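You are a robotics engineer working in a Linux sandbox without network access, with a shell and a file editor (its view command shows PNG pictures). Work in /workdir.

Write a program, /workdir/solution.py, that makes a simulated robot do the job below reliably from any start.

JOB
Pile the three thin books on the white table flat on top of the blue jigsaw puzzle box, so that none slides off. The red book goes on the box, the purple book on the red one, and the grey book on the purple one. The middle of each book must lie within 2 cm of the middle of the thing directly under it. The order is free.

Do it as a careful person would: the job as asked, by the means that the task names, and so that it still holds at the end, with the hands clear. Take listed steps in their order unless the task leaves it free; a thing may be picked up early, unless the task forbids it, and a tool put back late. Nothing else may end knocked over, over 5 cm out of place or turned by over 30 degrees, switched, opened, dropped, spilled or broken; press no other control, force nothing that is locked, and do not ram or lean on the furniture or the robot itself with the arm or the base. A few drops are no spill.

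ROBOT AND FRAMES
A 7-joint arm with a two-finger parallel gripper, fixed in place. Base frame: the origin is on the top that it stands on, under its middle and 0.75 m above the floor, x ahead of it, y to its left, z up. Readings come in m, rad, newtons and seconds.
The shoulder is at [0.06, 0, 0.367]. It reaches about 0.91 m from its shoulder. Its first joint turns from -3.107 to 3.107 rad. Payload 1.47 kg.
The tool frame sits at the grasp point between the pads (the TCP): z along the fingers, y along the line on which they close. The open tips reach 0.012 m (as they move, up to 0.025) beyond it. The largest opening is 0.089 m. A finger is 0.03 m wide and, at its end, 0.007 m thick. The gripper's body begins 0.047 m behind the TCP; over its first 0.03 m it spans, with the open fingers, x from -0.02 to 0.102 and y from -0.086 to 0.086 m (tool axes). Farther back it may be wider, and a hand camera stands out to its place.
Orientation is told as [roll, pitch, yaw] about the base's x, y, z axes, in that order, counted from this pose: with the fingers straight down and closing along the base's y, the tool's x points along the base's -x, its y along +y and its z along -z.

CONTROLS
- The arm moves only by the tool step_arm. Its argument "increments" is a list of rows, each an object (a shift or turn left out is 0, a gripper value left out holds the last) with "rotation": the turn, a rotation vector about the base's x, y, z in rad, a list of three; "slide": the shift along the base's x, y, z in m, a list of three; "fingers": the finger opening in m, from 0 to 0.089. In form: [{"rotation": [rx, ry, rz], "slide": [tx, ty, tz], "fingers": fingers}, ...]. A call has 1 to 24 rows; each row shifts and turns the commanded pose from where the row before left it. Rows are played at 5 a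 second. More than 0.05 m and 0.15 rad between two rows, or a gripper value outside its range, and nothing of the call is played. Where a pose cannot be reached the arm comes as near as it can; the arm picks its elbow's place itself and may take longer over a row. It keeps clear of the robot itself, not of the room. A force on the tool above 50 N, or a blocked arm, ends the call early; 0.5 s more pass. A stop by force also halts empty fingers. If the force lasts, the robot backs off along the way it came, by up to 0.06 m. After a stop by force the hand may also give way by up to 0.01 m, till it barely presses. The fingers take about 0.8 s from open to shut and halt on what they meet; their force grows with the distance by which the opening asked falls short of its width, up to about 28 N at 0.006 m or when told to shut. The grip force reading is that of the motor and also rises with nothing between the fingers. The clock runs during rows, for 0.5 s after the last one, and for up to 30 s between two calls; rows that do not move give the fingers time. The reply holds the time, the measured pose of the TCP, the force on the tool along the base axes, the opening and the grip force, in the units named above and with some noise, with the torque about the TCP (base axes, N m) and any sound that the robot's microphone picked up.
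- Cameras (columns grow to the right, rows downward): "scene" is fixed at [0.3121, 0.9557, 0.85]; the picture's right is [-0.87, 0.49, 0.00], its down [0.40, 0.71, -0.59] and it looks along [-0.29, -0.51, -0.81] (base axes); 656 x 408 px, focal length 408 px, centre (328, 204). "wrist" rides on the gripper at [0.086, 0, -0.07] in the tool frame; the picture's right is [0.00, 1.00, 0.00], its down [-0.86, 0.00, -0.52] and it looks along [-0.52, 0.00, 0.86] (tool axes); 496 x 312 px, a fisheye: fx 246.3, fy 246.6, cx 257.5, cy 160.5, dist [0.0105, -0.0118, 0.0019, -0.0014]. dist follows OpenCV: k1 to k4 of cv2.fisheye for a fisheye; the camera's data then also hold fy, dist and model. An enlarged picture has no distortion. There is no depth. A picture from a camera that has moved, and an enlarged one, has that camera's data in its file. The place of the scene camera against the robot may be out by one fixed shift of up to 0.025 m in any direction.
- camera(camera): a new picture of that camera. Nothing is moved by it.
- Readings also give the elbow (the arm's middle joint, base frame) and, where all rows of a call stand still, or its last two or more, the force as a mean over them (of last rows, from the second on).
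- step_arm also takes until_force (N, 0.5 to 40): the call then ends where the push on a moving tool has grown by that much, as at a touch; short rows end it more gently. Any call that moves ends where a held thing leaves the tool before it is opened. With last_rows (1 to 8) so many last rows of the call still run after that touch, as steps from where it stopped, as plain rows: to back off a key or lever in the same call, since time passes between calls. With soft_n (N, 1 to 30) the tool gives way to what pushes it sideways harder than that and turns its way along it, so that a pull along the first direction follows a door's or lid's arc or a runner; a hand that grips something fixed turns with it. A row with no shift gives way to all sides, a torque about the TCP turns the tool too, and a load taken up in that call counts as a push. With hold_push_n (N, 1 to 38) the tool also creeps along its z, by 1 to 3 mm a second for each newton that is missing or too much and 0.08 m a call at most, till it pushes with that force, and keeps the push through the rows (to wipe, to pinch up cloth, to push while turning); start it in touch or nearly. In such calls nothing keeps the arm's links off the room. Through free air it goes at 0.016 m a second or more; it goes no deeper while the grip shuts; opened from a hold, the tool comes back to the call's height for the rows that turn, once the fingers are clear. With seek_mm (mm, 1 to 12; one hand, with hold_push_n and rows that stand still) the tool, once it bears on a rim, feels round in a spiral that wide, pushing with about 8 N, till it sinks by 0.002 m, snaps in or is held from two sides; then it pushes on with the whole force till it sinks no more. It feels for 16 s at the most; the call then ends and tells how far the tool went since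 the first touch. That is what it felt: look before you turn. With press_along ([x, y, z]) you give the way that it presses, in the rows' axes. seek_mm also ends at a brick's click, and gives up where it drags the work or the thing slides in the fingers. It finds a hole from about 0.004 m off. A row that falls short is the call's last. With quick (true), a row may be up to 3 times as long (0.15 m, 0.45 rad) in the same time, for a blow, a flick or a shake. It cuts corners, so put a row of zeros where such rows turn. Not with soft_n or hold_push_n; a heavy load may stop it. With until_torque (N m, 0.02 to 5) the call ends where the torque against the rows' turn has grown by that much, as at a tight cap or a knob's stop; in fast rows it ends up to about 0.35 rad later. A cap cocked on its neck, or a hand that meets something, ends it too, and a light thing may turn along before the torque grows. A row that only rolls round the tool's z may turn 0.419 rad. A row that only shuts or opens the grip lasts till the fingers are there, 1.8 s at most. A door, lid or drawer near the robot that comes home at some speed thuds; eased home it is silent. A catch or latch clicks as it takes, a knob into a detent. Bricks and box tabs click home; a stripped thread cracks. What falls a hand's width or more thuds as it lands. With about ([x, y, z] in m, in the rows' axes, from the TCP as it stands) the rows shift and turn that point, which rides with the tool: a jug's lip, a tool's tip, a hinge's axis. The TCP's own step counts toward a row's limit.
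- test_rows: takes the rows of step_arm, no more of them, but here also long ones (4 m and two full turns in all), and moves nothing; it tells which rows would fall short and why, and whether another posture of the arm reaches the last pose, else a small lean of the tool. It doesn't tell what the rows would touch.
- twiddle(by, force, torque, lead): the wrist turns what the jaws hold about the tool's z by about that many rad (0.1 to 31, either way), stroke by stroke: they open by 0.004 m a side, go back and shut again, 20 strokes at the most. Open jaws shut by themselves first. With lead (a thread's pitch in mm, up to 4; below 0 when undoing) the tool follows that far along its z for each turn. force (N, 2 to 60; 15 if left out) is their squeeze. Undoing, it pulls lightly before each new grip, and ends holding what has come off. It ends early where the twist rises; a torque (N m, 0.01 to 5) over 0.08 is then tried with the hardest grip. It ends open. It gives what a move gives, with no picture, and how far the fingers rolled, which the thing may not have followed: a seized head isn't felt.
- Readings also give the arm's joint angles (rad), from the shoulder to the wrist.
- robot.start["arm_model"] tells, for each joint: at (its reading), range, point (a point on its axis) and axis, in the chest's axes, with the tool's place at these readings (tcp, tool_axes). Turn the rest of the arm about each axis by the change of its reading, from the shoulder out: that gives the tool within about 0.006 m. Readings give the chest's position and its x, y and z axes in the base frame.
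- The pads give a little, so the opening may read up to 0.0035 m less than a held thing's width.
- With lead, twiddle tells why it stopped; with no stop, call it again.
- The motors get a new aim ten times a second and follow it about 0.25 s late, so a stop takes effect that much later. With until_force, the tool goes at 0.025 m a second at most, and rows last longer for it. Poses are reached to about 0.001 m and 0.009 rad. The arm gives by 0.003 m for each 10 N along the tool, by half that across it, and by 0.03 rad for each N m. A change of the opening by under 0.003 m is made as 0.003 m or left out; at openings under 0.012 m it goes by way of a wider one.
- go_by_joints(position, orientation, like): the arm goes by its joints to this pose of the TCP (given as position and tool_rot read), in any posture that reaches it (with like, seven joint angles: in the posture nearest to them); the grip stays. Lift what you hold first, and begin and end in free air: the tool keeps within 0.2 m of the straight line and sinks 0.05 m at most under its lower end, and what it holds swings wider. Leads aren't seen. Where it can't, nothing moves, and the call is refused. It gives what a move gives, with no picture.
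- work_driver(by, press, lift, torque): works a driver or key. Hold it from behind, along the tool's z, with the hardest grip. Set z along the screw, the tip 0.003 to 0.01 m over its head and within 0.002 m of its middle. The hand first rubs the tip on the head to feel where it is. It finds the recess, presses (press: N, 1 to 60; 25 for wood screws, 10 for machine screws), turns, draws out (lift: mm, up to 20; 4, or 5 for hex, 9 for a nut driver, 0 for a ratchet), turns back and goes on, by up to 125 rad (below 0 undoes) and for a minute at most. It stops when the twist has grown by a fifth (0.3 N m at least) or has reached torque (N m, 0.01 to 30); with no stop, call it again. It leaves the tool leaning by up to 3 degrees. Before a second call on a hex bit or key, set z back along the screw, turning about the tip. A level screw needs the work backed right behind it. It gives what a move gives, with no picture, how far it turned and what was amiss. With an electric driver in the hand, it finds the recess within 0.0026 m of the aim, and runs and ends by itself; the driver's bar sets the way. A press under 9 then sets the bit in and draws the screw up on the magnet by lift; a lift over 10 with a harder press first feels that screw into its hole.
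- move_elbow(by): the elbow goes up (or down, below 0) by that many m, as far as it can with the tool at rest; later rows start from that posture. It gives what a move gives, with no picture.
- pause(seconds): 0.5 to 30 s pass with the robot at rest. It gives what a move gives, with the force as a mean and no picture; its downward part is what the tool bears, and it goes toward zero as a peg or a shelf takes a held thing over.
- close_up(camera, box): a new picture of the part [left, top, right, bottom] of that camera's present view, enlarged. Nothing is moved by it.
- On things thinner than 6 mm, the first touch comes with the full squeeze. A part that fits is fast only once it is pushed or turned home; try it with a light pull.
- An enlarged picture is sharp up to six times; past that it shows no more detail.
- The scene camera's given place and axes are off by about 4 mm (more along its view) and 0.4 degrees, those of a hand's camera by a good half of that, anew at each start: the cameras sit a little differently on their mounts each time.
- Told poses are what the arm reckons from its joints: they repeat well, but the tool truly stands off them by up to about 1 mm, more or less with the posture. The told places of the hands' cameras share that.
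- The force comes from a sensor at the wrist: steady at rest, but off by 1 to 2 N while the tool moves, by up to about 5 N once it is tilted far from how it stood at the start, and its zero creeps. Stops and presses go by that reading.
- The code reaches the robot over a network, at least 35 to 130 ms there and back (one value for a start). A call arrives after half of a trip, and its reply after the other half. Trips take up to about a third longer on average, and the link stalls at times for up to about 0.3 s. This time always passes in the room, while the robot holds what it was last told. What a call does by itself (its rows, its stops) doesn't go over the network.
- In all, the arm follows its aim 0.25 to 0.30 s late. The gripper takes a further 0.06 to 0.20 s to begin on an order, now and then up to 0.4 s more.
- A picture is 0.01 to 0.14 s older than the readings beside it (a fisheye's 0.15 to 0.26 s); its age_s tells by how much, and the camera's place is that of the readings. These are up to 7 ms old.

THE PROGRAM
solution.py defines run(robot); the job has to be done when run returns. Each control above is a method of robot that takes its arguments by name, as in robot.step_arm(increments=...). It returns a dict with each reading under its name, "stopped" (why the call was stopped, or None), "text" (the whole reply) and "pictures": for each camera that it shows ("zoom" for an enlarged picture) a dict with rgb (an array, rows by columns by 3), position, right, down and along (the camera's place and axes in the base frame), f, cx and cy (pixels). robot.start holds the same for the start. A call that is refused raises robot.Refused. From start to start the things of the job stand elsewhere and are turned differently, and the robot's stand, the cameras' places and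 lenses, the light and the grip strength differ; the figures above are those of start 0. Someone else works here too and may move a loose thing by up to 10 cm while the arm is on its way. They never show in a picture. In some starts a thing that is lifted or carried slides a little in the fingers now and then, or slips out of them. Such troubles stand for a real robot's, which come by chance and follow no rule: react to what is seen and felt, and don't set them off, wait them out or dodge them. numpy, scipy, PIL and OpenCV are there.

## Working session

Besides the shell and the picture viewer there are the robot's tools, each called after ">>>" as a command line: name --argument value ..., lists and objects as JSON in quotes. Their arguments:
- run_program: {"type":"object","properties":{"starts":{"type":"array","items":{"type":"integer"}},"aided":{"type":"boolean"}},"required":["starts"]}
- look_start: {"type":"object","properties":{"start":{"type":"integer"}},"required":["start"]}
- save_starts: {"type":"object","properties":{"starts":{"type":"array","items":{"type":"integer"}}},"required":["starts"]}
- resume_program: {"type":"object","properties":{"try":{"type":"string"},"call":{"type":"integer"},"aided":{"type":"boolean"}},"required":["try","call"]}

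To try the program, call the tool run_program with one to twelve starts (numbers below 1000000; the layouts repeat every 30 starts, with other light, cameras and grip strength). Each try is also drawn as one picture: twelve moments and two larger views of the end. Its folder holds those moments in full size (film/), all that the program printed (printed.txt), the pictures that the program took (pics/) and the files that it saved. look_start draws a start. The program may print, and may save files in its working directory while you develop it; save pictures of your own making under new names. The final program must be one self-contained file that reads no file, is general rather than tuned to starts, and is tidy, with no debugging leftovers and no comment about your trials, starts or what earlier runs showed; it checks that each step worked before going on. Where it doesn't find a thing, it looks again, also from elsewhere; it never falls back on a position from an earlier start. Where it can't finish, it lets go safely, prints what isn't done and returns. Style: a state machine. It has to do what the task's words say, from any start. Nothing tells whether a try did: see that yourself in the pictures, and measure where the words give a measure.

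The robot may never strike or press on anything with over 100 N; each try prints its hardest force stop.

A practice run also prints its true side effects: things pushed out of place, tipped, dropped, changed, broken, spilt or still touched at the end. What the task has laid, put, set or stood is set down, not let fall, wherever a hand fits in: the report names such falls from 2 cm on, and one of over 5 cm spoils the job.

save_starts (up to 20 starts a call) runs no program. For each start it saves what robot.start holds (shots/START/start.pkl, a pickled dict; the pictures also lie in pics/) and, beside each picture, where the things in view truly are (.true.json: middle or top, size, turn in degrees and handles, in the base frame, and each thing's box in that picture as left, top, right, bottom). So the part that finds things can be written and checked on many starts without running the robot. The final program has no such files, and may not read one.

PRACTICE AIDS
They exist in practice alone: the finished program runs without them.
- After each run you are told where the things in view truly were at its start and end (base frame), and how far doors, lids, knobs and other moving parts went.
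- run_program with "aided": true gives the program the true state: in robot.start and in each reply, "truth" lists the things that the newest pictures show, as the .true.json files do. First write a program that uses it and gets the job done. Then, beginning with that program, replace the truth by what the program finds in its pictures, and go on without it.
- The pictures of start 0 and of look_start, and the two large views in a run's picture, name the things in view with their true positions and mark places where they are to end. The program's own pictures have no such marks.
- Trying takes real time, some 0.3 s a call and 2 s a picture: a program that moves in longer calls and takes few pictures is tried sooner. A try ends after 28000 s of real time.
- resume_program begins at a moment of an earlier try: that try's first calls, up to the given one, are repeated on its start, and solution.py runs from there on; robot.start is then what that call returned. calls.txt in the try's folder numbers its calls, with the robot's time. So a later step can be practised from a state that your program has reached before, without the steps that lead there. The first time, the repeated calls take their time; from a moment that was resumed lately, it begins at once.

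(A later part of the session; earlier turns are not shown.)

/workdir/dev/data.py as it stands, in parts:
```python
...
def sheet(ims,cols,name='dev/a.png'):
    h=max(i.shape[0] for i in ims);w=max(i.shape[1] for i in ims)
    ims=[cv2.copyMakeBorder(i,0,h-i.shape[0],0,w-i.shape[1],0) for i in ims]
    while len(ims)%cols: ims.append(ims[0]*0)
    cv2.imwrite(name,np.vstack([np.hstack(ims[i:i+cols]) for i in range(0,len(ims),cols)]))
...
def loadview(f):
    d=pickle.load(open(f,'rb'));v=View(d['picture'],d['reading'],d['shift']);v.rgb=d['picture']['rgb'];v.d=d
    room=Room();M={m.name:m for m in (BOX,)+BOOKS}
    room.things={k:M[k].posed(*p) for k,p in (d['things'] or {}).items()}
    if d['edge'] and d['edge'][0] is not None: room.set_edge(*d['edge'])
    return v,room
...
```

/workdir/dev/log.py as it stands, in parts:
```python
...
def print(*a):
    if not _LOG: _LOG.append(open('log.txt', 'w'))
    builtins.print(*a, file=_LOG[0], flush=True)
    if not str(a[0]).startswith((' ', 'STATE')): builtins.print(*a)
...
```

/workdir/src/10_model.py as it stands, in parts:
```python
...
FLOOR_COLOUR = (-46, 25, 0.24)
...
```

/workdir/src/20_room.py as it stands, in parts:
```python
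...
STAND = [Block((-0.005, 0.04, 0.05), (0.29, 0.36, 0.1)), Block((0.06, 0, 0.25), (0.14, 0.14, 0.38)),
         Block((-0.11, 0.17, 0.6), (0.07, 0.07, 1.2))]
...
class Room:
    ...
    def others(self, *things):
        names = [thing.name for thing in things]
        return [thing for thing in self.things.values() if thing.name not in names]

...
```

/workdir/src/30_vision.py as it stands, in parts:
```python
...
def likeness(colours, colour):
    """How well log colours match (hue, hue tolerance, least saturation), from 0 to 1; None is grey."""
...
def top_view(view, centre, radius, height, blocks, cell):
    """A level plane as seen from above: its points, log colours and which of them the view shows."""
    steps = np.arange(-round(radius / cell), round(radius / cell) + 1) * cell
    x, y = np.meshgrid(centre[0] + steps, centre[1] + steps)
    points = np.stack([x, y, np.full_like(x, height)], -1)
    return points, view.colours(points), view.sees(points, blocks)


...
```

```bash
cd /workdir && cat src/60_eyes.py src/70_job.py dev/log.py
```

```text
# ---------------------------------------------------------------- keeping track of the things

SURE = 0.55  # the least score of a fit that is believed


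class Eyes:
    """Looks for the things, and keeps the room's picture of them up to date."""

    def __init__(self, arm, room):
        self.arm, self.room = arm, room
        self.scene_shift = np.zeros(3)
        self.views = []
        self.checked_scene = None  # a view of the scene camera in which the pile is known to be in its place
        self.swings = [0.0, 1.2, -1.2]

    def change_side(self):
        """Take the next looks from another side."""
        self.swings.append(self.swings.pop(0))

    def scene(self):
        return self.arm.view("scene", self.scene_shift)

    def look_down(self, point):
        """A picture of the hand camera from above a point."""
        blocks = self.room.obstacles()
        for posture in plan_looks(point, 0.34 if self.room.out is None else 0.28, blocks, self.swings[0])[:4]:
            if plan_travel(self.arm.posture, posture, OPEN, blocks) is not None:
                self.arm.travel(posture, blocks)
                self.arm.load()
                self.views.append(self.arm.view("wrist"))
                return self.views[-1]
        raise Setback("the hand camera can't get above a place")

    def fits(self, thing, view, centre, radius):
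        """The likely poses of a thing in a view, best first, each with its score."""
        blocks = self.room.others(thing) + STAND
        found = [refine(guess, [view], blocks, 0.025)
                 for guess in guesses(thing, view, blocks, centre, radius, self.room.in_work_area)]
        return sorted((fit for fit in found if self.room.is_free(fit[0])), key=lambda fit: -fit[1])

    def confirm(self, guess):
        """Look from above for a thing near a guess; returns whether it is there."""
        view = self.look_down(guess.centre + UP * guess.half[2])
        fit, score = refine(guess, [view], self.room.others(guess) + STAND, 0.025)
        if score < 0.7:
            fit, score = max([(fit, score)] + self.fits(guess, view, guess.centre, 0.14), key=lambda fit: fit[1])
        if score < SURE:
            return False
        if flat_distance(fit.centre, guess.centre) > 0.06:
            return self.confirm(fit)
        self.room.things[fit.name] = fit
        return True

    def find(self, thing):
        """Find a thing anywhere: by the scene camera first, then by the hand camera from place to place."""
        thing = thing.lying(thing.centre, thing.yaw, 0.0)
        scene = self.scene()
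        for guess, score in self.fits(thing, scene, SHOULDER, 0.95)[:3]:
            if score > 0.3 and self.confirm(guess):
                return
        for point in self.room.lookouts(scene):
            for guess, score in self.fits(thing, self.look_down(point), point, 0.3)[:1]:
                if score > 0.4 and self.confirm(guess):
                    return
        raise Setback(f"the {thing.name} is not to be seen")

    def update(self, thing):
        if not self.confirm(thing):
            self.find(thing)

    def find_edge(self):
        edge = rough_edge(self.views, self.room.others())
        if edge is None:
            self.look_beside_books()
            raise Setback("the table's edge is not to be seen")
        self.room.set_edge(*edge)

    def measure_edge(self):
        edge = fine_edge(self.views, self.room.others() + STAND, self.room.out, self.room.offset)
        if edge is None:
            self.look_beside_books()
            raise Setback("too little of the table's edge is to be seen")
        self.room.set_edge(*edge)

    def look_beside_books(self):
        for a, b in itertools.combinations(self.room.others(BOX), 2):
            self.look_down((a.centre + b.centre) / 2)

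    def calibrate(self):
        """Correct the scene camera's place by the things that the hand camera has measured."""
        for span in (0.035, 0.008):
            view = self.scene()
            fits = [(*refine(thing, [view], self.room.others(thing) + STAND, span), thing)
                    for thing in self.room.others()]
            self.scene_shift = self.scene_shift + camera_shift(
                view, [(fit, thing) for fit, score, thing in fits if score > SURE])

    def has_moved(self, thing, view):
        """Whether a view shows an uncovered thing at another place; if so, the room takes that place over."""
        blocks = self.room.others(thing) + STAND
        steps = np.linspace(-1, 1, 7)
        if thing.colour is None and view.sees(thing.grid(steps, steps, [1]), blocks).mean() < 0.3:
            return False
        if thing.colour is not None and stray_area(thing, view, blocks) < 0.0004:
            return False
        score = refine(thing, [view], blocks, 0.006)[1]
        for fit, better in self.fits(thing, view, thing.centre, 0.13)[:1] if score < 0.7 else []:
            if better > max(SURE, score + 0.15) and flat_distance(fit.centre, thing.centre) > 0.014:
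                self.room.things[fit.name] = fit
                return True
        return False

    def glance(self, *but):
        """Whether the scene camera shows that the pile or a loose book is no longer where it was."""
        view, room = self.scene(), self.room
        pile = room.pile()
        stray = sum(stray_area(thing, view, room.others(thing) + STAND, self.checked_scene)
                    for thing in pile if thing.colour is not None)
        moved = [self.has_moved(book, view) for book in room.others(*pile, *but)]
        return any(moved) or stray > 0.0018

    def measure_pile(self):
        """Look down on the pile and measure its top, then whatever shows of the things below that."""
        room = self.room
        top, *below = room.pile()
        if not self.confirm(top):
            self.find(top)
            raise Setback(f"the {top.name} was not where it should be")
        for thing in below:
            blocks = room.others(thing) + STAND
            thing = by_colour(thing, self.views[-1], blocks)
            fit, score = refine(thing, self.views[-1:], blocks, 0.006)
            room.things[thing.name] = fit if score > 0.7 else thing

# ---------------------------------------------------------------- the state machine

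PRESS_FORCE = 13.0
CENTRED, NEARLY_CENTRED, TOLERANCE = 0.007, 0.015, 0.02
FINE_CENTRINGS, MOST_SETBACKS, MOST_STEPS = 3, 14, 200


class Job:
    """The states of the job; each does one step and returns the state that follows."""

    def __init__(self, robot):
        self.arm, self.room = Arm(robot), Room()
        self.eyes = Eyes(self.arm, self.room)
        self.rank = 0  # of the book in work
        self.setbacks, self.centrings = 0, collections.Counter()
        self.target = self.pick = self.laying = self.empty = None
        self.held = None  # the book between the fingers, in tool axes
        self.trail = []  # the postures by which it has been carried
        self.way_out = []  # the poses by which the empty hand gets clear
        self.surveyed = self.inspected = False

    @property
    def book(self):
        return self.room.things[BOOKS[self.rank].name]

    @property
    def support(self):
        return self.room.things[PILE[self.rank].name]

    def run(self):
        state = self.survey
        for _ in range(MOST_STEPS):
            try:
                state = state()
            except Setback as setback:
                print(f"{state.__name__}: {setback}")
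                self.setbacks += 1
                self.eyes.change_side()
                state = self.recover if self.setbacks <= MOST_SETBACKS else None
            if state is None:
                break
        self.let_go()
        self.report()

    # -------- looking and deciding

    def survey(self):
        for thing in BOOKS[:2] + (BOX,):
            if thing.name not in self.room.things:
                self.eyes.find(thing)
        self.eyes.find_edge()
        self.eyes.find(BOOKS[2])
        self.eyes.measure_edge()
        self.eyes.calibrate()
        self.surveyed = True
        return self.choose

    def choose(self):
        """Go on with the lowest book that is not yet in its place."""
        for self.rank in range(len(BOOKS)):
            if self.room.under(self.book) is not self.support:
                return self.locate
            allowed = CENTRED if self.centrings[self.book.name] < FINE_CENTRINGS else NEARLY_CENTRED
            if flat_distance(self.book.centre, self.support.centre) > allowed:
                return self.centre
            self.centrings[self.book.name] = FINE_CENTRINGS
        return None if self.inspected else self.inspect

    def locate(self):
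        self.eyes.update(self.book)
        moved = self.eyes.glance(self.book)
        if self.room.under(self.book) is self.support:
            return self.choose
        return self.review if moved else self.plan

    def plan(self):
        room, book = self.room, self.book
        pick = plan_pick(room, book, self.support) or plan_pick(room, book, self.support, straight=False)
        if pick is not None and pick.book is book:
            self.pick = pick
            return self.grasp
        route = pick and plan_route(room, book, pick.book)
        self.target = route[0] if route else plan_making_room(room, book, self.support)
        if self.target is None:
            raise Setback(f"there is no way to bring the {book.name} to the pile")
        return self.slide

    def review(self):
        """Measure the box and what is piled on it afresh."""
        self.eyes.glance()
        self.eyes.measure_pile()
        self.eyes.checked_scene = self.eyes.scene()
        return self.choose

    def inspect(self):
        self.eyes.change_side()
        self.eyes.measure_pile()
        self.inspected = True
        return self.choose

    # -------- sliding

    def slide(self):
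        """Slide the book toward the table's edge, or another one out of its way."""
        self.centrings[self.target.name] = 0
        self.press_and_slide(self.target)
        if self.target.name != self.book.name:
            self.eyes.update(self.room.things[self.target.name])
        return self.locate

    def centre(self):
        self.centrings[self.book.name] += 1
        self.press_and_slide(self.book.lying(self.support.centre, self.book.yaw, self.support.top))
        self.eyes.measure_pile()
        return self.choose

    def press_and_slide(self, target):
        arm, room = self.arm, self.room
        book = room.things[target.name]
        plan = plan_slide(room, book, target)
        if plan is None:
            raise Setback(f"the fingertips can't slide the {book.name}")
        posture, touch = plan
        self.inspected = False
        arm.travel(posture, room.obstacles())
        arm.grip(0.0)
        self.way_out = [shifted(touch, 0.05 * UP)]
        missed = arm.move(shifted(touch, -0.007 * UP), step=0.004, until_force=4)
        if missed or abs(arm.pose[0][2] - touch[0][2]) > 0.005:
            raise Setback(f"the fingertips did not meet the {book.name}")
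        if self.eyes.glance() or (not room.riders(book) and self.eyes.has_moved(book, arm.view("wrist"))):
            raise Setback("something has been moved")
        start, shift = arm.pose, (target.centre - book.centre) * LEVEL
        press = {"hold_push_n": PRESS_FORCE, "press_along": [0, 0, -1]}
        slid = arm.follow([start] * 3 + between(start, shifted(start, shift), step=0.009), **press)
        rest = (start[0] + shift - arm.pose[0]) * LEVEL
        if slid and 0.002 < np.linalg.norm(rest) < 0.02:
            arm.follow(between(start, shifted(start, rest), step=0.009), **press)
        room.move(book, book.moved((arm.pose[0] - start[0]) * LEVEL))
        self.way_out = [shifted(arm.pose, 0.05 * UP)]
        self.withdraw()

    def withdraw(self):
        way_out, self.way_out = self.way_out, []
        for pose in way_out:
            self.arm.move(pose, step=0.015)

    # -------- carrying

    def grasp(self):
        arm, room, book = self.arm, self.room, self.book
        above, before, at = self.pick.way
        arm.grip(GRASP_OPENING)
        arm.travel(self.pick.posture, room.obstacles())
        self.way_out = [above]
        if not arm.move(before):
            raise Setback("the hand met something beside the table")
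        self.way_out = [before, above]
        if not arm.move(at, step=0.005, until_force=6):
            raise Setback(f"the fingers met something on their way to the {book.name}")
        self.empty = arm.load()
        if self.eyes.glance():
            raise Setback("something has been moved")
        arm.grip(0.0)
        self.held, self.trail = in_tool(book, arm.pose), [arm.posture]
        self.check_grip()
        return self.lift

    def lift(self):
        """Lift the book a little, and feel whether it hangs in the fingers as planned."""
        self.arm.move(shifted(self.arm.pose, 0.015 * UP), step=0.005)
        force, moment = self.arm.load() - self.empty
        self.check_grip()
        lever = self.book.centre - self.arm.pose[0]
        if not 2.0 < -force[2] < 8.0 or flat_distance(np.cross(moment, UP) / -force[2], lever) > 0.035:
            raise Setback(f"the {self.held.name} does not hang in the fingers as it should")
        return self.carry

    def is_holding(self):
        return self.held is not None and abs(self.arm.opening - 2 * self.held.half[2]) < 0.005

    def check_grip(self):
        if not self.is_holding():
            raise Setback(f"the {self.held.name} is not between the fingers")
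        self.room.things[self.held.name] = held_at(self.held, self.arm.pose)

    def convey(self, run):
        """Take the held book through a run of postures."""
        arm = self.arm
        for first in range(0, len(run) - 1, 5):
            if np.abs(run[first] - arm.posture).max() > 0.15:
                arm.hop(run[first])
            arrived = arm.move(*[forward(posture)["tool"] for posture in run[first + 1:first + 6]], step=0.02)
            self.check_grip()
            if not arrived:
                raise Setback(f"the way with the {self.held.name} was stopped")

    def carry(self):
        arm, room = self.arm, self.room
        layings = plan_layings(room, self.held, self.support)
        plan = (plan_transfer(room, self.held, arm.pose, layings, arm.posture)
                or plan_transfer(room, self.held, arm.pose, layings))
        if plan is None:
            raise Setback(f"there is no way to lay the {self.held.name} down")
        self.laying, run = plan
        self.trail += run
        self.convey(run)
        if self.eyes.glance(self.held):
            raise Setback("something has been moved")
        return self.lay

    def lay(self):
        """Lower the book until its far side rests on the pile, then open slowly to let the near side down."""
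        arm, laying = self.arm, self.laying
        hanging = arm.load()[0][2]
        for sink in (0.001, 0.003, 0.005, 0.007):
            arm.move(shifted(laying.pose, -sink * UP), step=0.003, until_force=8)
            resting = arm.load()[0][2] > hanging + 1.0
            self.check_grip()
            if resting:
                break
        if not resting or arm.pose[0][2] > laying.pose[0][2] + 0.006:
            raise Setback(f"the {self.held.name} did not meet the {self.support.name} where it should")
        if self.eyes.glance(self.held):
            raise Setback("something has been moved")
        for opening in (0.034, 0.046, RELEASE_OPENING):
            arm.grip(opening)
        if arm.load()[0][2] < self.empty[0][2] - 1.5:
            arm.grip(0.0)
            raise Setback(f"the {self.held.name} stays on the lower finger")
        self.room.things[self.held.name], self.held = laying.book, None
        self.way_out = [laying.away, laying.clear]
        self.withdraw()
        self.eyes.measure_pile()
        return self.choose

    # -------- after a setback

    def recover(self):
        if self.is_holding():
            return self.put_back
        if self.held is not None:
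            return self.search
        self.withdraw()
        return self.review if self.surveyed else self.survey

    def put_back(self):
        """Take the held book back the way it came, and leave it where it was taken."""
        arm = self.arm
        here = np.linalg.norm(forward(self.trail)["tool"][0] - arm.pose[0], axis=1).argmin()
        self.convey(self.trail[max(here, 1):0:-1])
        arm.move(forward(self.trail[0])["tool"], step=0.003, until_force=8)
        self.check_grip()
        arm.grip(GRASP_OPENING)
        self.room.things[self.held.name], self.held = self.book.lying(self.book.centre, self.book.yaw, 0.0), None
        return self.recover

    def search(self):
        """Get the hand clear after a book has slipped out of it, and find that book."""
        arm, room = self.arm, self.room
        book, self.held = held_at(self.held, arm.pose), None
        room.things[book.name] = book.lying(book.centre, book.yaw, 0.0)
        arm.view("scene"), arm.view("wrist")
        if flat_distance(arm.pose[0], self.pick.way[-1][0]) > 0.02:
            self.way_out = [shifted(arm.pose, 0.07 * UP)]
        self.withdraw()
        self.eyes.update(self.book)
        return self.review

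    def let_go(self):
        """End with an empty hand that is clear of things, as far as that can be done without letting one fall."""
        try:
            if self.is_holding():
                self.put_back()
            self.withdraw()
        except Setback as setback:
            print(f"let_go: {setback}")

    def report(self):
        things, faults = self.room.things, []
        for book, support in zip(BOOKS, PILE):
            book, support = things.get(book.name, book), things.get(support.name, support)
            if not self.surveyed or self.room.under(book) is not support:
                faults.append(f"the {book.name} does not lie on the {support.name}")
            elif flat_distance(book.centre, support.centre) > TOLERANCE:
                faults.append(f"the {book.name} is off the middle of the {support.name}")
        if not faults and not self.inspected:
            faults.append("the pile has not been checked")
        print("Not done: " + "; ".join(faults) + "." if faults else "Done: the three books are piled on the box.")


def run(robot):
    Job(robot).run()

# ---- development logging
import pickle, time, functools
np.set_printoptions(precision=4, suppress=True, linewidth=200)
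import builtins
_LOG = []
def print(*a):
    if not _LOG: _LOG.append(open('log.txt', 'w'))
    builtins.print(*a, file=_LOG[0], flush=True)
    if not str(a[0]).startswith((' ', 'STATE')): builtins.print(*a)
_call = Arm.call
TRUTH = {}
KEY = {'mou': 'red book', 'gar': 'purple book', 'des': 'grey book', 'f j': 'jigsaw box'}
JOB = []
def _logged(self, control, **a):
    try:
        r = _call(self, control, **a)
    except Setback as e:
        print('    !', e); raise
    extra = {k: v for k, v in a.items() if k in ('until_force', 'hold_push_n', 'camera')}
    if 'increments' in a: extra['n'] = len(a['increments'])
    if 'like' in a: extra['dq'] = round(float(np.abs(np.array(a['like']) - r['joint angles']).max()), 2)
    print('    %5.1f %s %s p%s r%s F%s M%s w%.4f g%.0f q%s %s' % (r['clock'], control, extra, r['position'], r['tool_rot'], r['ft_force'], r['moment'], r['gripper_width'], r['grasp_force'], np.round(r['joint angles'], 2).tolist(), ('STOP ' + r['stopped'][:150]) if r['stopped'] else ''), *[f'SOUND {l}' for l in r['text'].split('\n') if 'sound' in l.lower() or 'thud' in l.lower() or 'heard' in l.lower()])
    return r
Arm.call = _logged
def _view(self, camera, shift=0.0):
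    r = self.robot.camera(camera=camera)
    things = r.get('truth') or []
    things = things if isinstance(things, list) else things['things']
    now = {KEY[t['name'][5:8]]: t for t in things if t['name'][:2] == 'bo'}
    TRUTH.update(now)
    _view.n += 1
    print('      picture', _view.n, camera, [(k[:3], t['centre'], t['tilt']) for k, t in now.items()])
    room = JOB[0].room if JOB else None
    pickle.dump(dict(camera=camera, picture=r['pictures'][camera], reading={k: v for k, v in self.reading.items() if k != 'pictures'}, shift=shift, truth=now,
                     state=STATE[-1] if STATE else '', things=room and {k: (t.centre, t.axes) for k, t in room.things.items()}, edge=room and (room.out, room.offset)), open('view%03d.pkl' % _view.n, 'wb'))
    return View(r['pictures'][camera], self.reading, shift)
_view.n = 0
Arm.view = _view
STATE = []
def _wrap_state(name):
    f = getattr(Job, name)
    @functools.wraps(f)
    def g(self):
        if not JOB: JOB.append(self)
        STATE.append(name); t0 = time.process_time()
        print('STATE', name, self.rank)
        try:
            return f(self)
        finally:
            print('  END %s cpu %.1f' % (name, time.process_time() - t0), ' '.join('%s%s %.0f%s' % (k[:3], np.round(t.centre, 3), np.degrees(t.yaw), ' err%s' % np.round(1000 * (t.centre - TRUTH[k]['centre'])).astype(int) if k in TRUTH else '') for k, t in self.room.things.items()))
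            if name == 'survey' and self.room.out is not None: print('  EDGE %.2f %.4f shift' % (np.degrees(bearing(self.room.out)), self.room.offset), self.eyes.scene_shift)
    setattr(Job, name, g)
for _n in 'survey locate plan slide grasp lift carry lay centre inspect review recover put_back search slide_off let_go'.split():
    if hasattr(Job, _n): _wrap_state(_n)
_refine = refine
def refine(thing, views, blocks, span=0.015):
    fit, score = _refine(thing, views, blocks, span)
    print('        refine %s span %.3f -> %s %.1f score %.2f moved %.0f' % (thing.name[:3], span, np.round(fit.centre, 3), np.degrees(fit.yaw), score, 1000 * flat_distance(fit.centre, thing.centre)))
    return fit, score
```

```bash
cd /workdir; cat dev/sum.sh; ls runs
```

```text
#!/bin/bash
# compact summary of a run
for d in "$@"; do echo "== $d $(grep -v refine $d/log.txt | grep '^    [ 0-9]' | grep -v picture | tail -1 | awk '{print $1}') s"; grep '^STATE' $d/log.txt | awk '{printf "%s ", substr($2,1,4)}' ; echo; grep -v '^  ' $d/log.txt | grep -v '^STATE' | cut -c1-200; grep SOUND $d/log.txt | sed 's/ p\[.*SOUND/ /' | cut -c1-160; done
003_start1
004_start30
004_start31
005_start23
006_start0
007_start0
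008_start0
009_start0
009_start11
009_start7
010_start0
010_start11
010_start7
011_start2
011_start3
011_start4
011_start5
011_start6
011_start8
012_start3
```

>>> run_program --starts '[2,3,4,8,9,10,12,13]' --aided true

```text
start 2: the program ran to its end; ended at 321 s after 219 calls; force stops 0; side effects: none; picture: runs/013_start2/film.png
truly, at the start (base frame, m): book mountain roads middle [0.467, 0.241, 0.012], turned 135.0 degrees; box of jigsaw puzzle middle [0.228, 0.407, 0.03], turned -3.0 degrees; book garden stories middle [0.29, 0.064, 0.012], turned 135.0 degrees; book desert cooking middle [0.647, 0.421, 0.011], turned 135.0 degrees
truly, at the end (base frame, m): book mountain roads middle [0.234, 0.409, 0.071], turned -160.0 degrees; box of jigsaw puzzle middle [0.228, 0.407, 0.03], turned -3.0 degrees; book garden stories middle [0.238, 0.409, 0.094], turned -174.0 degrees; book desert cooking middle [0.236, 0.409, 0.117], turned -174.0 degrees; lid middle [0.056, 0.792, 0.159], turned 45.0 degrees
slide: something has been moved
Done: the three books are piled on the box.

start 3: the program ran to its end; ended at 321 s after 212 calls; force stops 0; side effects: none; picture: runs/013_start3/film.png
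truly, at the start (base frame, m): book mountain roads middle [0.502, 0.205, 0.012], turned 135.0 degrees; box of jigsaw puzzle middle [0.392, 0.445, 0.03], turned -24.0 degrees; book garden stories middle [0.325, 0.028, 0.012], turned 135.0 degrees; book desert cooking middle [0.682, 0.386, 0.011], turned 135.0 degrees
truly, at the end (base frame, m): book mountain roads middle [0.392, 0.447, 0.071], turned -16.0 degrees; box of jigsaw puzzle middle [0.392, 0.445, 0.03], turned -24.0 degrees; book garden stories middle [0.392, 0.445, 0.094], turned -17.0 degrees; book desert cooking middle [0.393, 0.445, 0.117], turned -17.0 degrees
Done: the three books are piled on the box.

start 4: the program ran to its end; ended at 105 s after 64 calls; force stops 0; side effects: none; picture: runs/013_start4/film.png
truly, at the start (base frame, m): book mountain roads middle [0.55, 0.16, 0.012], turned -90.0 degrees; box of jigsaw puzzle middle [0.553, -0.26, 0.03], turned -124.0 degrees; book garden stories middle [0.8, 0.16, 0.012], turned -90.0 degrees; book desert cooking middle [0.295, 0.16, 0.011], turned -90.0 degrees
truly, at the end (base frame, m): book mountain roads middle [0.55, 0.16, 0.012], turned -90.0 degrees; box of jigsaw puzzle middle [0.553, -0.26, 0.03], turned -124.0 degrees; book garden stories middle [0.8, 0.16, 0.012], turned -90.0 degrees; book desert cooking middle [0.295, 0.16, 0.011], turned -90.0 degrees
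survey: the table's edge is not to be seen
survey: the table's edge is not to be seen
survey: the table's edge is not to be seen
survey: the table's edge is not to be seen
survey: the table's edge is not to be seen
survey: the table's edge is not to be seen
survey: the table's edge is not to be seen
survey: the table's edge is not to be seen
survey: the table's edge is not to be seen
survey: the table's edge is not to be seen
survey: the table's edge is not to be seen
survey: the table's edge is not to be seen
survey: the table's edge is not to be seen
survey: the table's edge is not to be seen
survey: the table's edge is not to be seen
Not done: the red book does not lie on the jigsaw box; the purple book does not lie on the red book; the grey book does not lie on the purple book.

start 8: the program ran to its end; ended at 308 s after 217 calls; force stops 0; side effects: none; picture: runs/013_start8/film.png
truly, at the start (base frame, m): book mountain roads middle [0.502, 0.205, 0.012], turned 135.0 degrees; box of jigsaw puzzle middle [0.302, 0.51, 0.03], turned -56.0 degrees; book garden stories middle [0.325, 0.028, 0.012], turned 135.0 degrees; book desert cooking middle [0.682, 0.386, 0.011], turned 135.0 degrees
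truly, at the end (base frame, m): book mountain roads middle [0.306, 0.509, 0.071], turned -60.0 degrees; box of jigsaw puzzle middle [0.302, 0.51, 0.03], turned -56.0 degrees; book garden stories middle [0.305, 0.511, 0.094], turned -63.0 degrees; book desert cooking middle [0.306, 0.515, 0.117], turned -63.0 degrees; lid middle [0.092, 0.757, 0.159], turned 45.0 degrees
truly, parts that move: hand vacuum power button slides from 0 (shut) to 2 (open) mm: -0 at the start, -0 to -0 on the way, -0 at the end
Done: the three books are piled on the box.

start 9: the program ran to its end; ended at 295 s after 206 calls; force stops 0; side effects: none; picture: runs/013_start9/film.png
truly, at the start (base frame, m): book mountain roads middle [0.502, 0.205, 0.012], turned 135.0 degrees; box of jigsaw puzzle middle [0.25, 0.566, 0.03], turned 54.0 degrees; book garden stories middle [0.325, 0.028, 0.012], turned 135.0 degrees; book desert cooking middle [0.682, 0.386, 0.011], turned 135.0 degrees
truly, at the end (base frame, m): book mountain roads middle [0.255, 0.566, 0.071], turned -26.0 degrees; box of jigsaw puzzle middle [0.25, 0.566, 0.03], turned 54.0 degrees; book garden stories middle [0.246, 0.567, 0.094], turned -96.0 degrees; book desert cooking middle [0.243, 0.572, 0.117], turned -96.0 degrees; lid middle [0.092, 0.757, 0.159], turned 45.0 degrees; paint can middle [0.092, 0.757, 0.079], turned 45.0 degrees
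Done: the three books are piled on the box.

start 10: the program ran to its end; ended at 340 s after 229 calls; force stops 0; side effects: none; picture: runs/013_start10/film.png
truly, at the start (base frame, m): book mountain roads middle [0.467, 0.17, 0.012], turned 135.0 degrees; box of jigsaw puzzle middle [0.298, 0.514, 0.03], turned -137.0 degrees; book garden stories middle [0.29, -0.007, 0.012], turned 135.0 degrees; book desert cooking middle [0.647, 0.35, 0.011], turned 135.0 degrees
truly, at the end (base frame, m): book mountain roads middle [0.303, 0.513, 0.071], turned -105.0 degrees; box of jigsaw puzzle middle [0.298, 0.514, 0.03], turned -137.0 degrees; book garden stories middle [0.306, 0.519, 0.094], turned -122.0 degrees; book desert cooking middle [0.308, 0.521, 0.117], turned -122.0 degrees; lid middle [0.057, 0.721, 0.159], turned 45.0 degrees; paint can middle [0.057, 0.721, 0.079], turned 45.0 degrees
truly, parts that move: hand vacuum power button slides from 0 (shut) to 2 (open) mm: -0 at the start, -0 to -0 on the way, -0 at the end
slide: something has been moved
Done: the three books are piled on the box.

start 12: the program ran to its end; ended at 1084 s after 654 calls; force stops 0; side effects: none; picture: runs/013_start12/film.png
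truly, at the start (base frame, m): book mountain roads middle [0.467, 0.17, 0.012], turned 135.0 degrees; box of jigsaw puzzle middle [0.213, 0.366, 0.03], turned 126.0 degrees; book garden stories middle [0.29, -0.007, 0.012], turned 135.0 degrees; book desert cooking middle [0.647, 0.35, 0.011], turned 135.0 degrees
truly, at the end (base frame, m): book mountain roads middle [0.22, 0.366, 0.071], turned 157.0 degrees; box of jigsaw puzzle middle [0.213, 0.366, 0.03], turned 126.0 degrees; book garden stories middle [0.304, -0.017, 0.012], turned 144.0 degrees; book desert cooking middle [0.647, 0.35, 0.011], turned 135.0 degrees
slide: something has been moved
carry: something has been moved
carry: something has been moved
carry: something has been moved
carry: something has been moved
carry: something has been moved
carry: something has been moved
carry: something has been moved
carry: something has been moved
carry: there is no way to lay the purple book down
carry: something has been moved
carry: there is no way to lay the purple book down
carry: there is no way to lay the purple book down
carry: something has been moved
carry: something has been moved
Not done: the purple book does not lie on the red book; the grey book does not lie on the purple book.

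start 13: the program ran to its end; ended at 344 s after 225 calls; force stops 0; side effects: none; picture: runs/013_start13/film.png
truly, at the start (base frame, m): book mountain roads middle [0.467, 0.17, 0.012], turned 135.0 degrees; box of jigsaw puzzle middle [0.249, 0.509, 0.03], turned 166.0 degrees; book garden stories middle [0.29, -0.007, 0.012], turned 135.0 degrees; book desert cooking middle [0.647, 0.35, 0.011], turned 135.0 degrees
truly, at the end (base frame, m): book mountain roads middle [0.25, 0.513, 0.071], turned 174.0 degrees; box of jigsaw puzzle middle [0.248, 0.509, 0.03], turned 166.0 degrees; book garden stories middle [0.251, 0.513, 0.094], turned 174.0 degrees; book desert cooking middle [0.253, 0.513, 0.117], turned 174.0 degrees; lid middle [0.056, 0.721, 0.159], turned 45.0 degrees; paint can middle [0.056, 0.721, 0.079], turned 45.0 degrees; white sample tile middle [-0.092, 0.587, 0.02], turned -48.0 degrees; white sample tile middle [-0.092, 0.587, 0.012], turned -47.0 degrees; white sample tile middle [-0.092, 0.587, 0.004], turned -42.0 degrees
truly, parts that move: hand vacuum power button slides from 0 (shut) to 2 (open) mm: -0 at the start, -0 to -0 on the way, -0 at the end
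slide: something has been moved
Done: the three books are piled on the box.
```

```bash
cd /workdir && dev/sum.sh runs/013_* && cat dev/v1.py dev/v3.py dev/t5.py && grep -E '^  END|^[a-z]' runs/013_start4/log.txt | head -8 && ls runs/013_start4
```

```text
== runs/013_start10 339.8 s
surv loca plan slid reco revi loca plan slid loca plan gras lift carr lay cent loca plan slid loca plan gras lift carr lay cent loca plan slid loca plan gras lift carr lay cent cent insp let_ 
slide: something has been moved
Done: the three books are piled on the box.
== runs/013_start12 1084.3 s
surv loca plan slid reco revi loca plan slid loca plan gras lift carr lay cent loca plan slid loca plan gras lift carr reco put_ reco revi loca plan gras lift carr reco put_ reco revi loca plan slid loca plan gras lift carr reco put_ reco revi loca plan gras lift carr reco put_ reco revi loca plan slid loca plan gras lift carr reco put_ reco revi loca plan slid loca plan gras lift carr reco put_ reco revi loca plan gras lift carr reco put_ reco revi loca plan gras lift carr reco put_ reco revi loca plan slid loca plan gras lift carr reco put_ reco revi loca plan gras lift carr reco put_ reco revi loca plan gras lift carr reco put_ reco revi loca plan gras lift carr reco put_ reco revi loca plan gras lift carr reco put_ reco revi loca plan slid loca plan gras lift carr let_ put_ 
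slide: something has been moved
carry: something has been moved
carry: something has been moved
carry: something has been moved
carry: something has been moved
carry: something has been moved
carry: something has been moved
carry: something has been moved
carry: something has been moved
carry: there is no way to lay the purple book down
carry: something has been moved
carry: there is no way to lay the purple book down
carry: there is no way to lay the purple book down
carry: something has been moved
carry: something has been moved
Not done: the purple book does not lie on the red book; the grey book does not lie on the purple book.
== runs/013_start13 344.0 s
surv loca plan slid reco revi loca plan slid loca plan gras lift carr lay cent loca plan slid loca plan gras lift carr lay cent loca plan slid loca plan gras lift carr lay cent insp let_ 
slide: something has been moved
Done: the three books are piled on the box.
== runs/013_start2 321.1 s
surv loca plan slid reco revi loca plan slid loca plan gras lift carr lay cent loca plan slid loca plan gras lift carr lay cent loca plan slid loca plan gras lift carr lay cent insp let_ 
slide: something has been moved
Done: the three books are piled on the box.
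== runs/013_start3 320.9 s
surv loca plan slid loca plan gras lift carr lay cent cent loca plan slid loca plan gras lift carr lay cent loca plan slid loca plan gras lift carr lay cent insp let_ 
Done: the three books are piled on the box.
== runs/013_start4 104.8 s
surv reco surv reco surv reco surv reco surv reco surv reco surv reco surv reco surv reco surv reco surv reco surv reco surv reco surv reco surv let_ 
survey: the table's edge is not to be seen
survey: the table's edge is not to be seen
survey: the table's edge is not to be seen
survey: the table's edge is not to be seen
survey: the table's edge is not to be seen
survey: the table's edge is not to be seen
survey: the table's edge is not to be seen
survey: the table's edge is not to be seen
survey: the table's edge is not to be seen
survey: the table's edge is not to be seen
survey: the table's edge is not to be seen
survey: the table's edge is not to be seen
survey: the table's edge is not to be seen
survey: the table's edge is not to be seen
survey: the table's edge is not to be seen
Not done: the red book does not lie on the jigsaw box; the purple book does not lie on the red book; the grey book does not lie on the purple book.
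== runs/013_start8 307.6 s
surv loca plan slid loca plan gras lift carr lay cent loca plan slid loca plan gras lift carr lay cent cent loca plan slid loca plan gras lift carr lay cent insp let_ 
Done: the three books are piled on the box.
== runs/013_start9 294.7 s
surv loca plan slid loca plan gras lift carr lay cent loca plan slid loca plan gras lift carr lay cent loca plan slid loca plan gras lift carr lay cent insp let_ 
Done: the three books are piled on the box.
exec(open('dev/data.py').read())
import sys
ims=[]
for f in sys.argv[1:]:
    v,room=loadview(f)
    k=2 if v.d['camera']=='wrist' else 1.5
    im=overlay(v.rgb,v,list(room.things.values()),k=k)
    ims.append(im)
sheet(ims,2 if len(ims)>1 else 1)
# zoom on a thing: v3.py name files...
exec(open('dev/data.py').read())
import sys
ims=[]
for f in sys.argv[2:]:
    v,room=loadview(f)
    t=[t for k,t in room.things.items() if k.startswith(sys.argv[1])][0]
    k=4
    im=overlay(v.rgb,v,list(room.things.values()),k=k)
    c=(v.project(t.centre)[0]*k).astype(int);r=330 if v.d['camera']=='scene' else 600
    im=cv2.copyMakeBorder(im,r,r,r,r,0)[max(c[1],0):max(c[1],0)+2*r,max(c[0],0):max(c[0],0)+2*r]
    ims.append(cv2.resize(im,(600,600)))
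sheet(ims,min(3,len(ims)))
exec(open('dev/data.py').read())
import sys,time
for run in sys.argv[1:]:
    fs=sorted(glob.glob(run+'/view*.pkl'));V=[loadview(f) for f in fs];W=[(v,r) for v,r in V if v.d['camera']=='wrist' and v.d['state']=='survey']
    if len(W)<3: continue
    room=[r for v,r in V if v.d['state']=='survey'][-1];W=[v for v,_ in W];t0=time.time()
    col=[t for t in room.others() if t.colour]
    e=rough_edge(W[:3],col);t1=time.time();f=e and fine_edge(W,room.others()+STAND,*e)
    print(run,len(W),[x and '%.2f %.4f'%(np.degrees(bearing(x[0])),x[1]) for x in (e,f)],'%.1f %.1f'%(t1-t0,time.time()-t1))
  END survey cpu 5.8 red[0.552 0.163 0.012] -0 err[ 2  3 -1] pur[0.802 0.163 0.012] -0 err[ 2  3 -1] jig[ 0.557 -0.259  0.03 ] 56 err[4 1 0]
survey: the table's edge is not to be seen
  END recover cpu 0.0 red[0.552 0.163 0.012] -0 err[ 2  3 -1] pur[0.802 0.163 0.012] -0 err[ 2  3 -1] jig[ 0.557 -0.259  0.03 ] 56 err[4 1 0]
  END survey cpu 0.4 red[0.552 0.163 0.012] -0 err[ 2  3 -1] pur[0.802 0.163 0.012] -0 err[ 2  3 -1] jig[ 0.557 -0.259  0.03 ] 56 err[4 1 0]
survey: the table's edge is not to be seen
  END recover cpu 0.0 red[0.552 0.163 0.012] -0 err[ 2  3 -1] pur[0.802 0.163 0.012] -0 err[ 2  3 -1] jig[ 0.557 -0.259  0.03 ] 56 err[4 1 0]
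  END survey cpu 0.5 red[0.552 0.163 0.012] -0 err[ 2  3 -1] pur[0.802 0.163 0.012] -0 err[ 2  3 -1] jig[ 0.557 -0.259  0.03 ] 56 err[4 1 0]
survey: the table's edge is not to be seen
calls.txt
film
film.png
log.txt
pics
printed.txt
solution.py
view001.pkl
view002.pkl
view003.pkl
view004.pkl
view005.pkl
view006.pkl
view007.pkl
view008.pkl
view009.pkl
view010.pkl
view011.pkl
view012.pkl
view013.pkl
view014.pkl
view015.pkl
view016.pkl
view017.pkl
view018.pkl
view019.pkl
view020.pkl
view021.pkl
view022.pkl
view023.pkl
```

View /workdir/runs/013_start4/film.png

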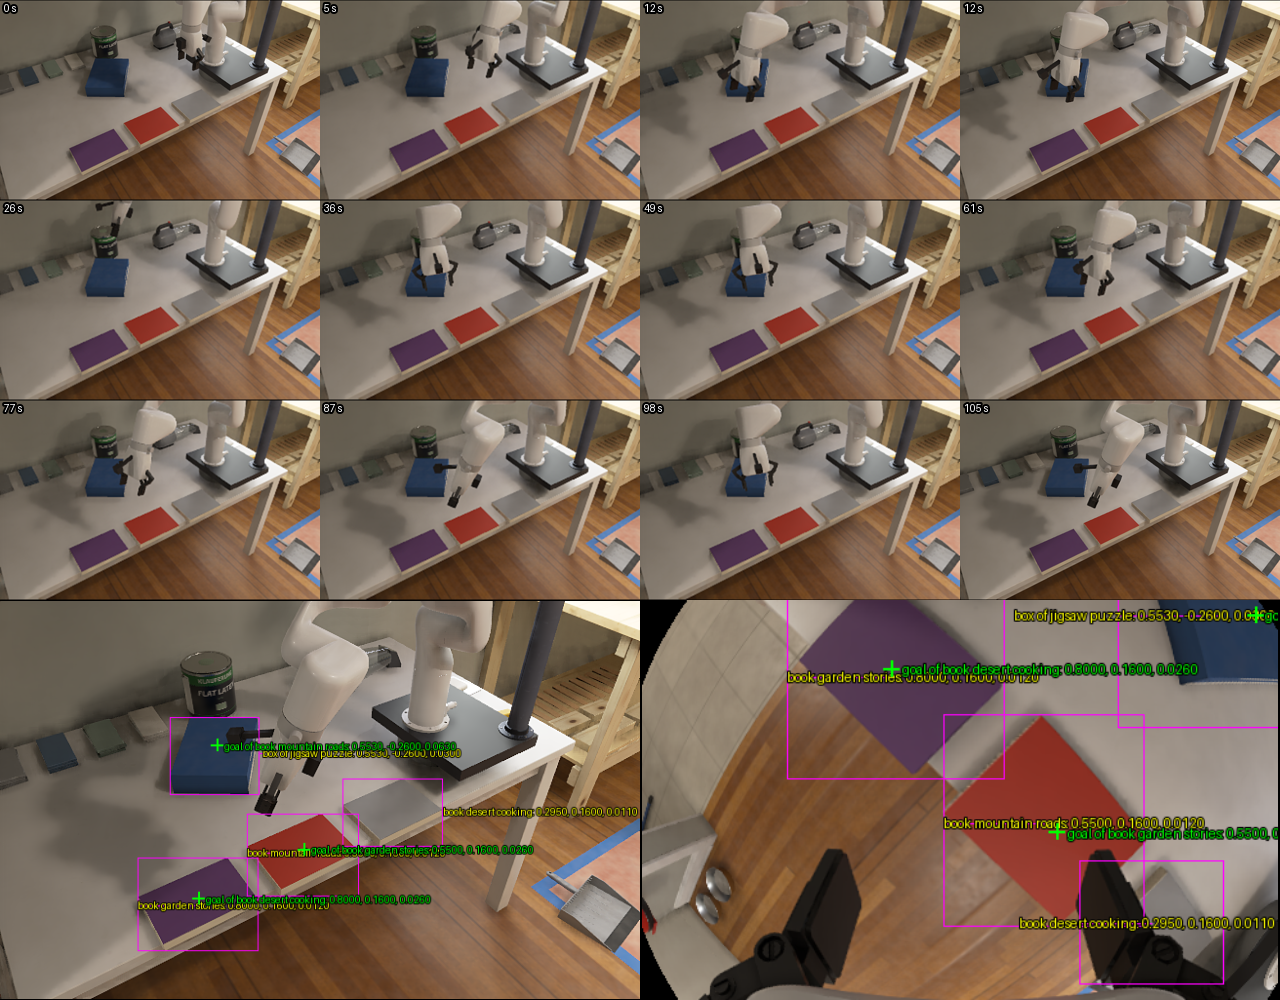

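```bash
cd /workdir && cat dev/data.py && export OMP_NUM_THREADS=1 && python3 dev/t5.py runs/013_start4 && cat > dev/t8.py <<'EOF'
exec(open('dev/data.py').read())
import sys
run=sys.argv[1]
fs=sorted(glob.glob(run+'/view*.pkl'));V=[loadview(f) for f in fs];W=[(v,r) for v,r in V if v.d['camera']=='wrist' and v.d['state']=='survey']
room=W[-1][1];ims=[]
for v,_ in W[:4]:
    points, colours, seen = top_view(v, v.eye, 0.3, 0.0, room.others() + STAND, 0.004)
    a=np.uint8(np.clip(np.exp(colours)-6,0,255))
    b=np.uint8(255*np.dstack([likeness(colours,FLOOR_COLOUR)*seen,likeness(colours,None)*seen,seen*0.4]))
    ims+= [cv2.resize(x,(400,400),interpolation=cv2.INTER_NEAREST) for x in (a,b)]
    c=colours[seen]; r,bl=c[:,0]-c[:,1],c[:,2]-c[:,1]
    t=(points[seen][:,1]<0.1)
    print('table',np.percentile(np.degrees(np.arctan2(bl,r))[t],[10,50,90]),np.percentile(np.hypot(r,bl)[t],[10,50,90]))
    t=(points[seen][:,1]>0.27)
    if t.any(): print('floor',np.percentile(np.degrees(np.arctan2(bl,r))[t],[10,50,90]),np.percentile(np.hypot(r,bl)[t],[10,50,90]))
sheet(ims,4)
EOF
python3 dev/t8.py runs/013_start4
```

```text
import json,pickle,glob
for f in sorted(glob.glob('src/[1-4]*.py')): exec(compile(open(f).read(),f,'exec'))
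np.set_printoptions(precision=3,suppress=True,linewidth=200)
NAMES={'box of jigsaw puzzle':BOX,'book mountain roads':BOOKS[0],'book garden stories':BOOKS[1],'book desert cooking':BOOKS[2]}
def load(s):
    d=pickle.load(open(f'shots/{s}/start.pkl','rb'));T={}
    for t in json.load(open(f'shots/{s}/pics/000_scene.true.json'))['things']:
        if t['name'] in NAMES:
            m=NAMES[t['name']];T[m.name]=m.lying(t['centre'],np.radians(t['yaw']+(0 if m is BOX else 90)),0)
    return d,T
def overlay(rgb,v,things,col=(0,255,0),k=1,im=None):
    if im is None: im=cv2.resize(np.ascontiguousarray(rgb[:,:,::-1]),None,fx=k,fy=k,interpolation=cv2.INTER_CUBIC)
    g=np.linspace(-1,1,15)
    for t in things:
        for P in (t.grid(g,[1],[1]),t.grid(g,[-1],[1]),t.grid([1],g,[1]),t.grid([-1],g,[1])):
            px,ok=v.project(P)
            if ok.sum()>1: cv2.polylines(im,[np.rint(((px[ok]+.5)*k-.5)*16).astype(np.int32)],False,col,1,cv2.LINE_AA,4)
    return im
def sheet(ims,cols,name='dev/a.png'):
    h=max(i.shape[0] for i in ims);w=max(i.shape[1] for i in ims)
    ims=[cv2.copyMakeBorder(i,0,h-i.shape[0],0,w-i.shape[1],0) for i in ims]
    while len(ims)%cols: ims.append(ims[0]*0)
    cv2.imwrite(name,np.vstack([np.hstack(ims[i:i+cols]) for i in range(0,len(ims),cols)]))
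def true_room(T):
    room=Room();room.things=dict(T);r=T['red book'];n=r.axes[:,1]*np.sign(r.axes[:,1]@(r.centre-T['jigsaw box'].centre))
    room.set_edge(n,r.centre@n+0.05);return room
def loadview(f):
    d=pickle.load(open(f,'rb'));v=View(d['picture'],d['reading'],d['shift']);v.rgb=d['picture']['rgb'];v.d=d
    room=Room();M={m.name:m for m in (BOX,)+BOOKS}
    room.things={k:M[k].posed(*p) for k,p in (d['things'] or {}).items()}
    if d['edge'] and d['edge'][0] is not None: room.set_edge(*d['edge'])
    return v,room
def drawedge(im,v,e,col=(0,255,255),k=1):
    out,off=e;al=np.cross(UP,out);P=out*off+al*np.linspace(-1,1,200)[:,None];px,ok=v.project(P)
    if ok.sum()>1: cv2.polylines(im,[np.rint(((px[ok]+.5)*k-.5)*16).astype(np.int32)],False,col,1,cv2.LINE_AA,4)
runs/013_start4 20 ['90.50 0.2041', '89.90 0.2135'] 0.2 0.1
table [-44.828 -39.276 -31.601] [0.076 0.103 0.123]
floor [-52.505 -47.595 -40.474] [0.397 0.549 0.65 ]
table [-47.431 -44.229 -37.963] [0.1   0.116 0.125]
floor [-52.82  -47.938 -41.128] [0.418 0.568 0.675]
table [-42.681 -37.093 -27.876] [0.076 0.098 0.116]
floor [-53.117 -48.522 -45.342] [0.493 0.559 0.667]
table [-42.732 -37.596 -31.304] [0.081 0.099 0.118]
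floor [-53.312 -49.498 -45.314] [0.494 0.591 0.688]
```

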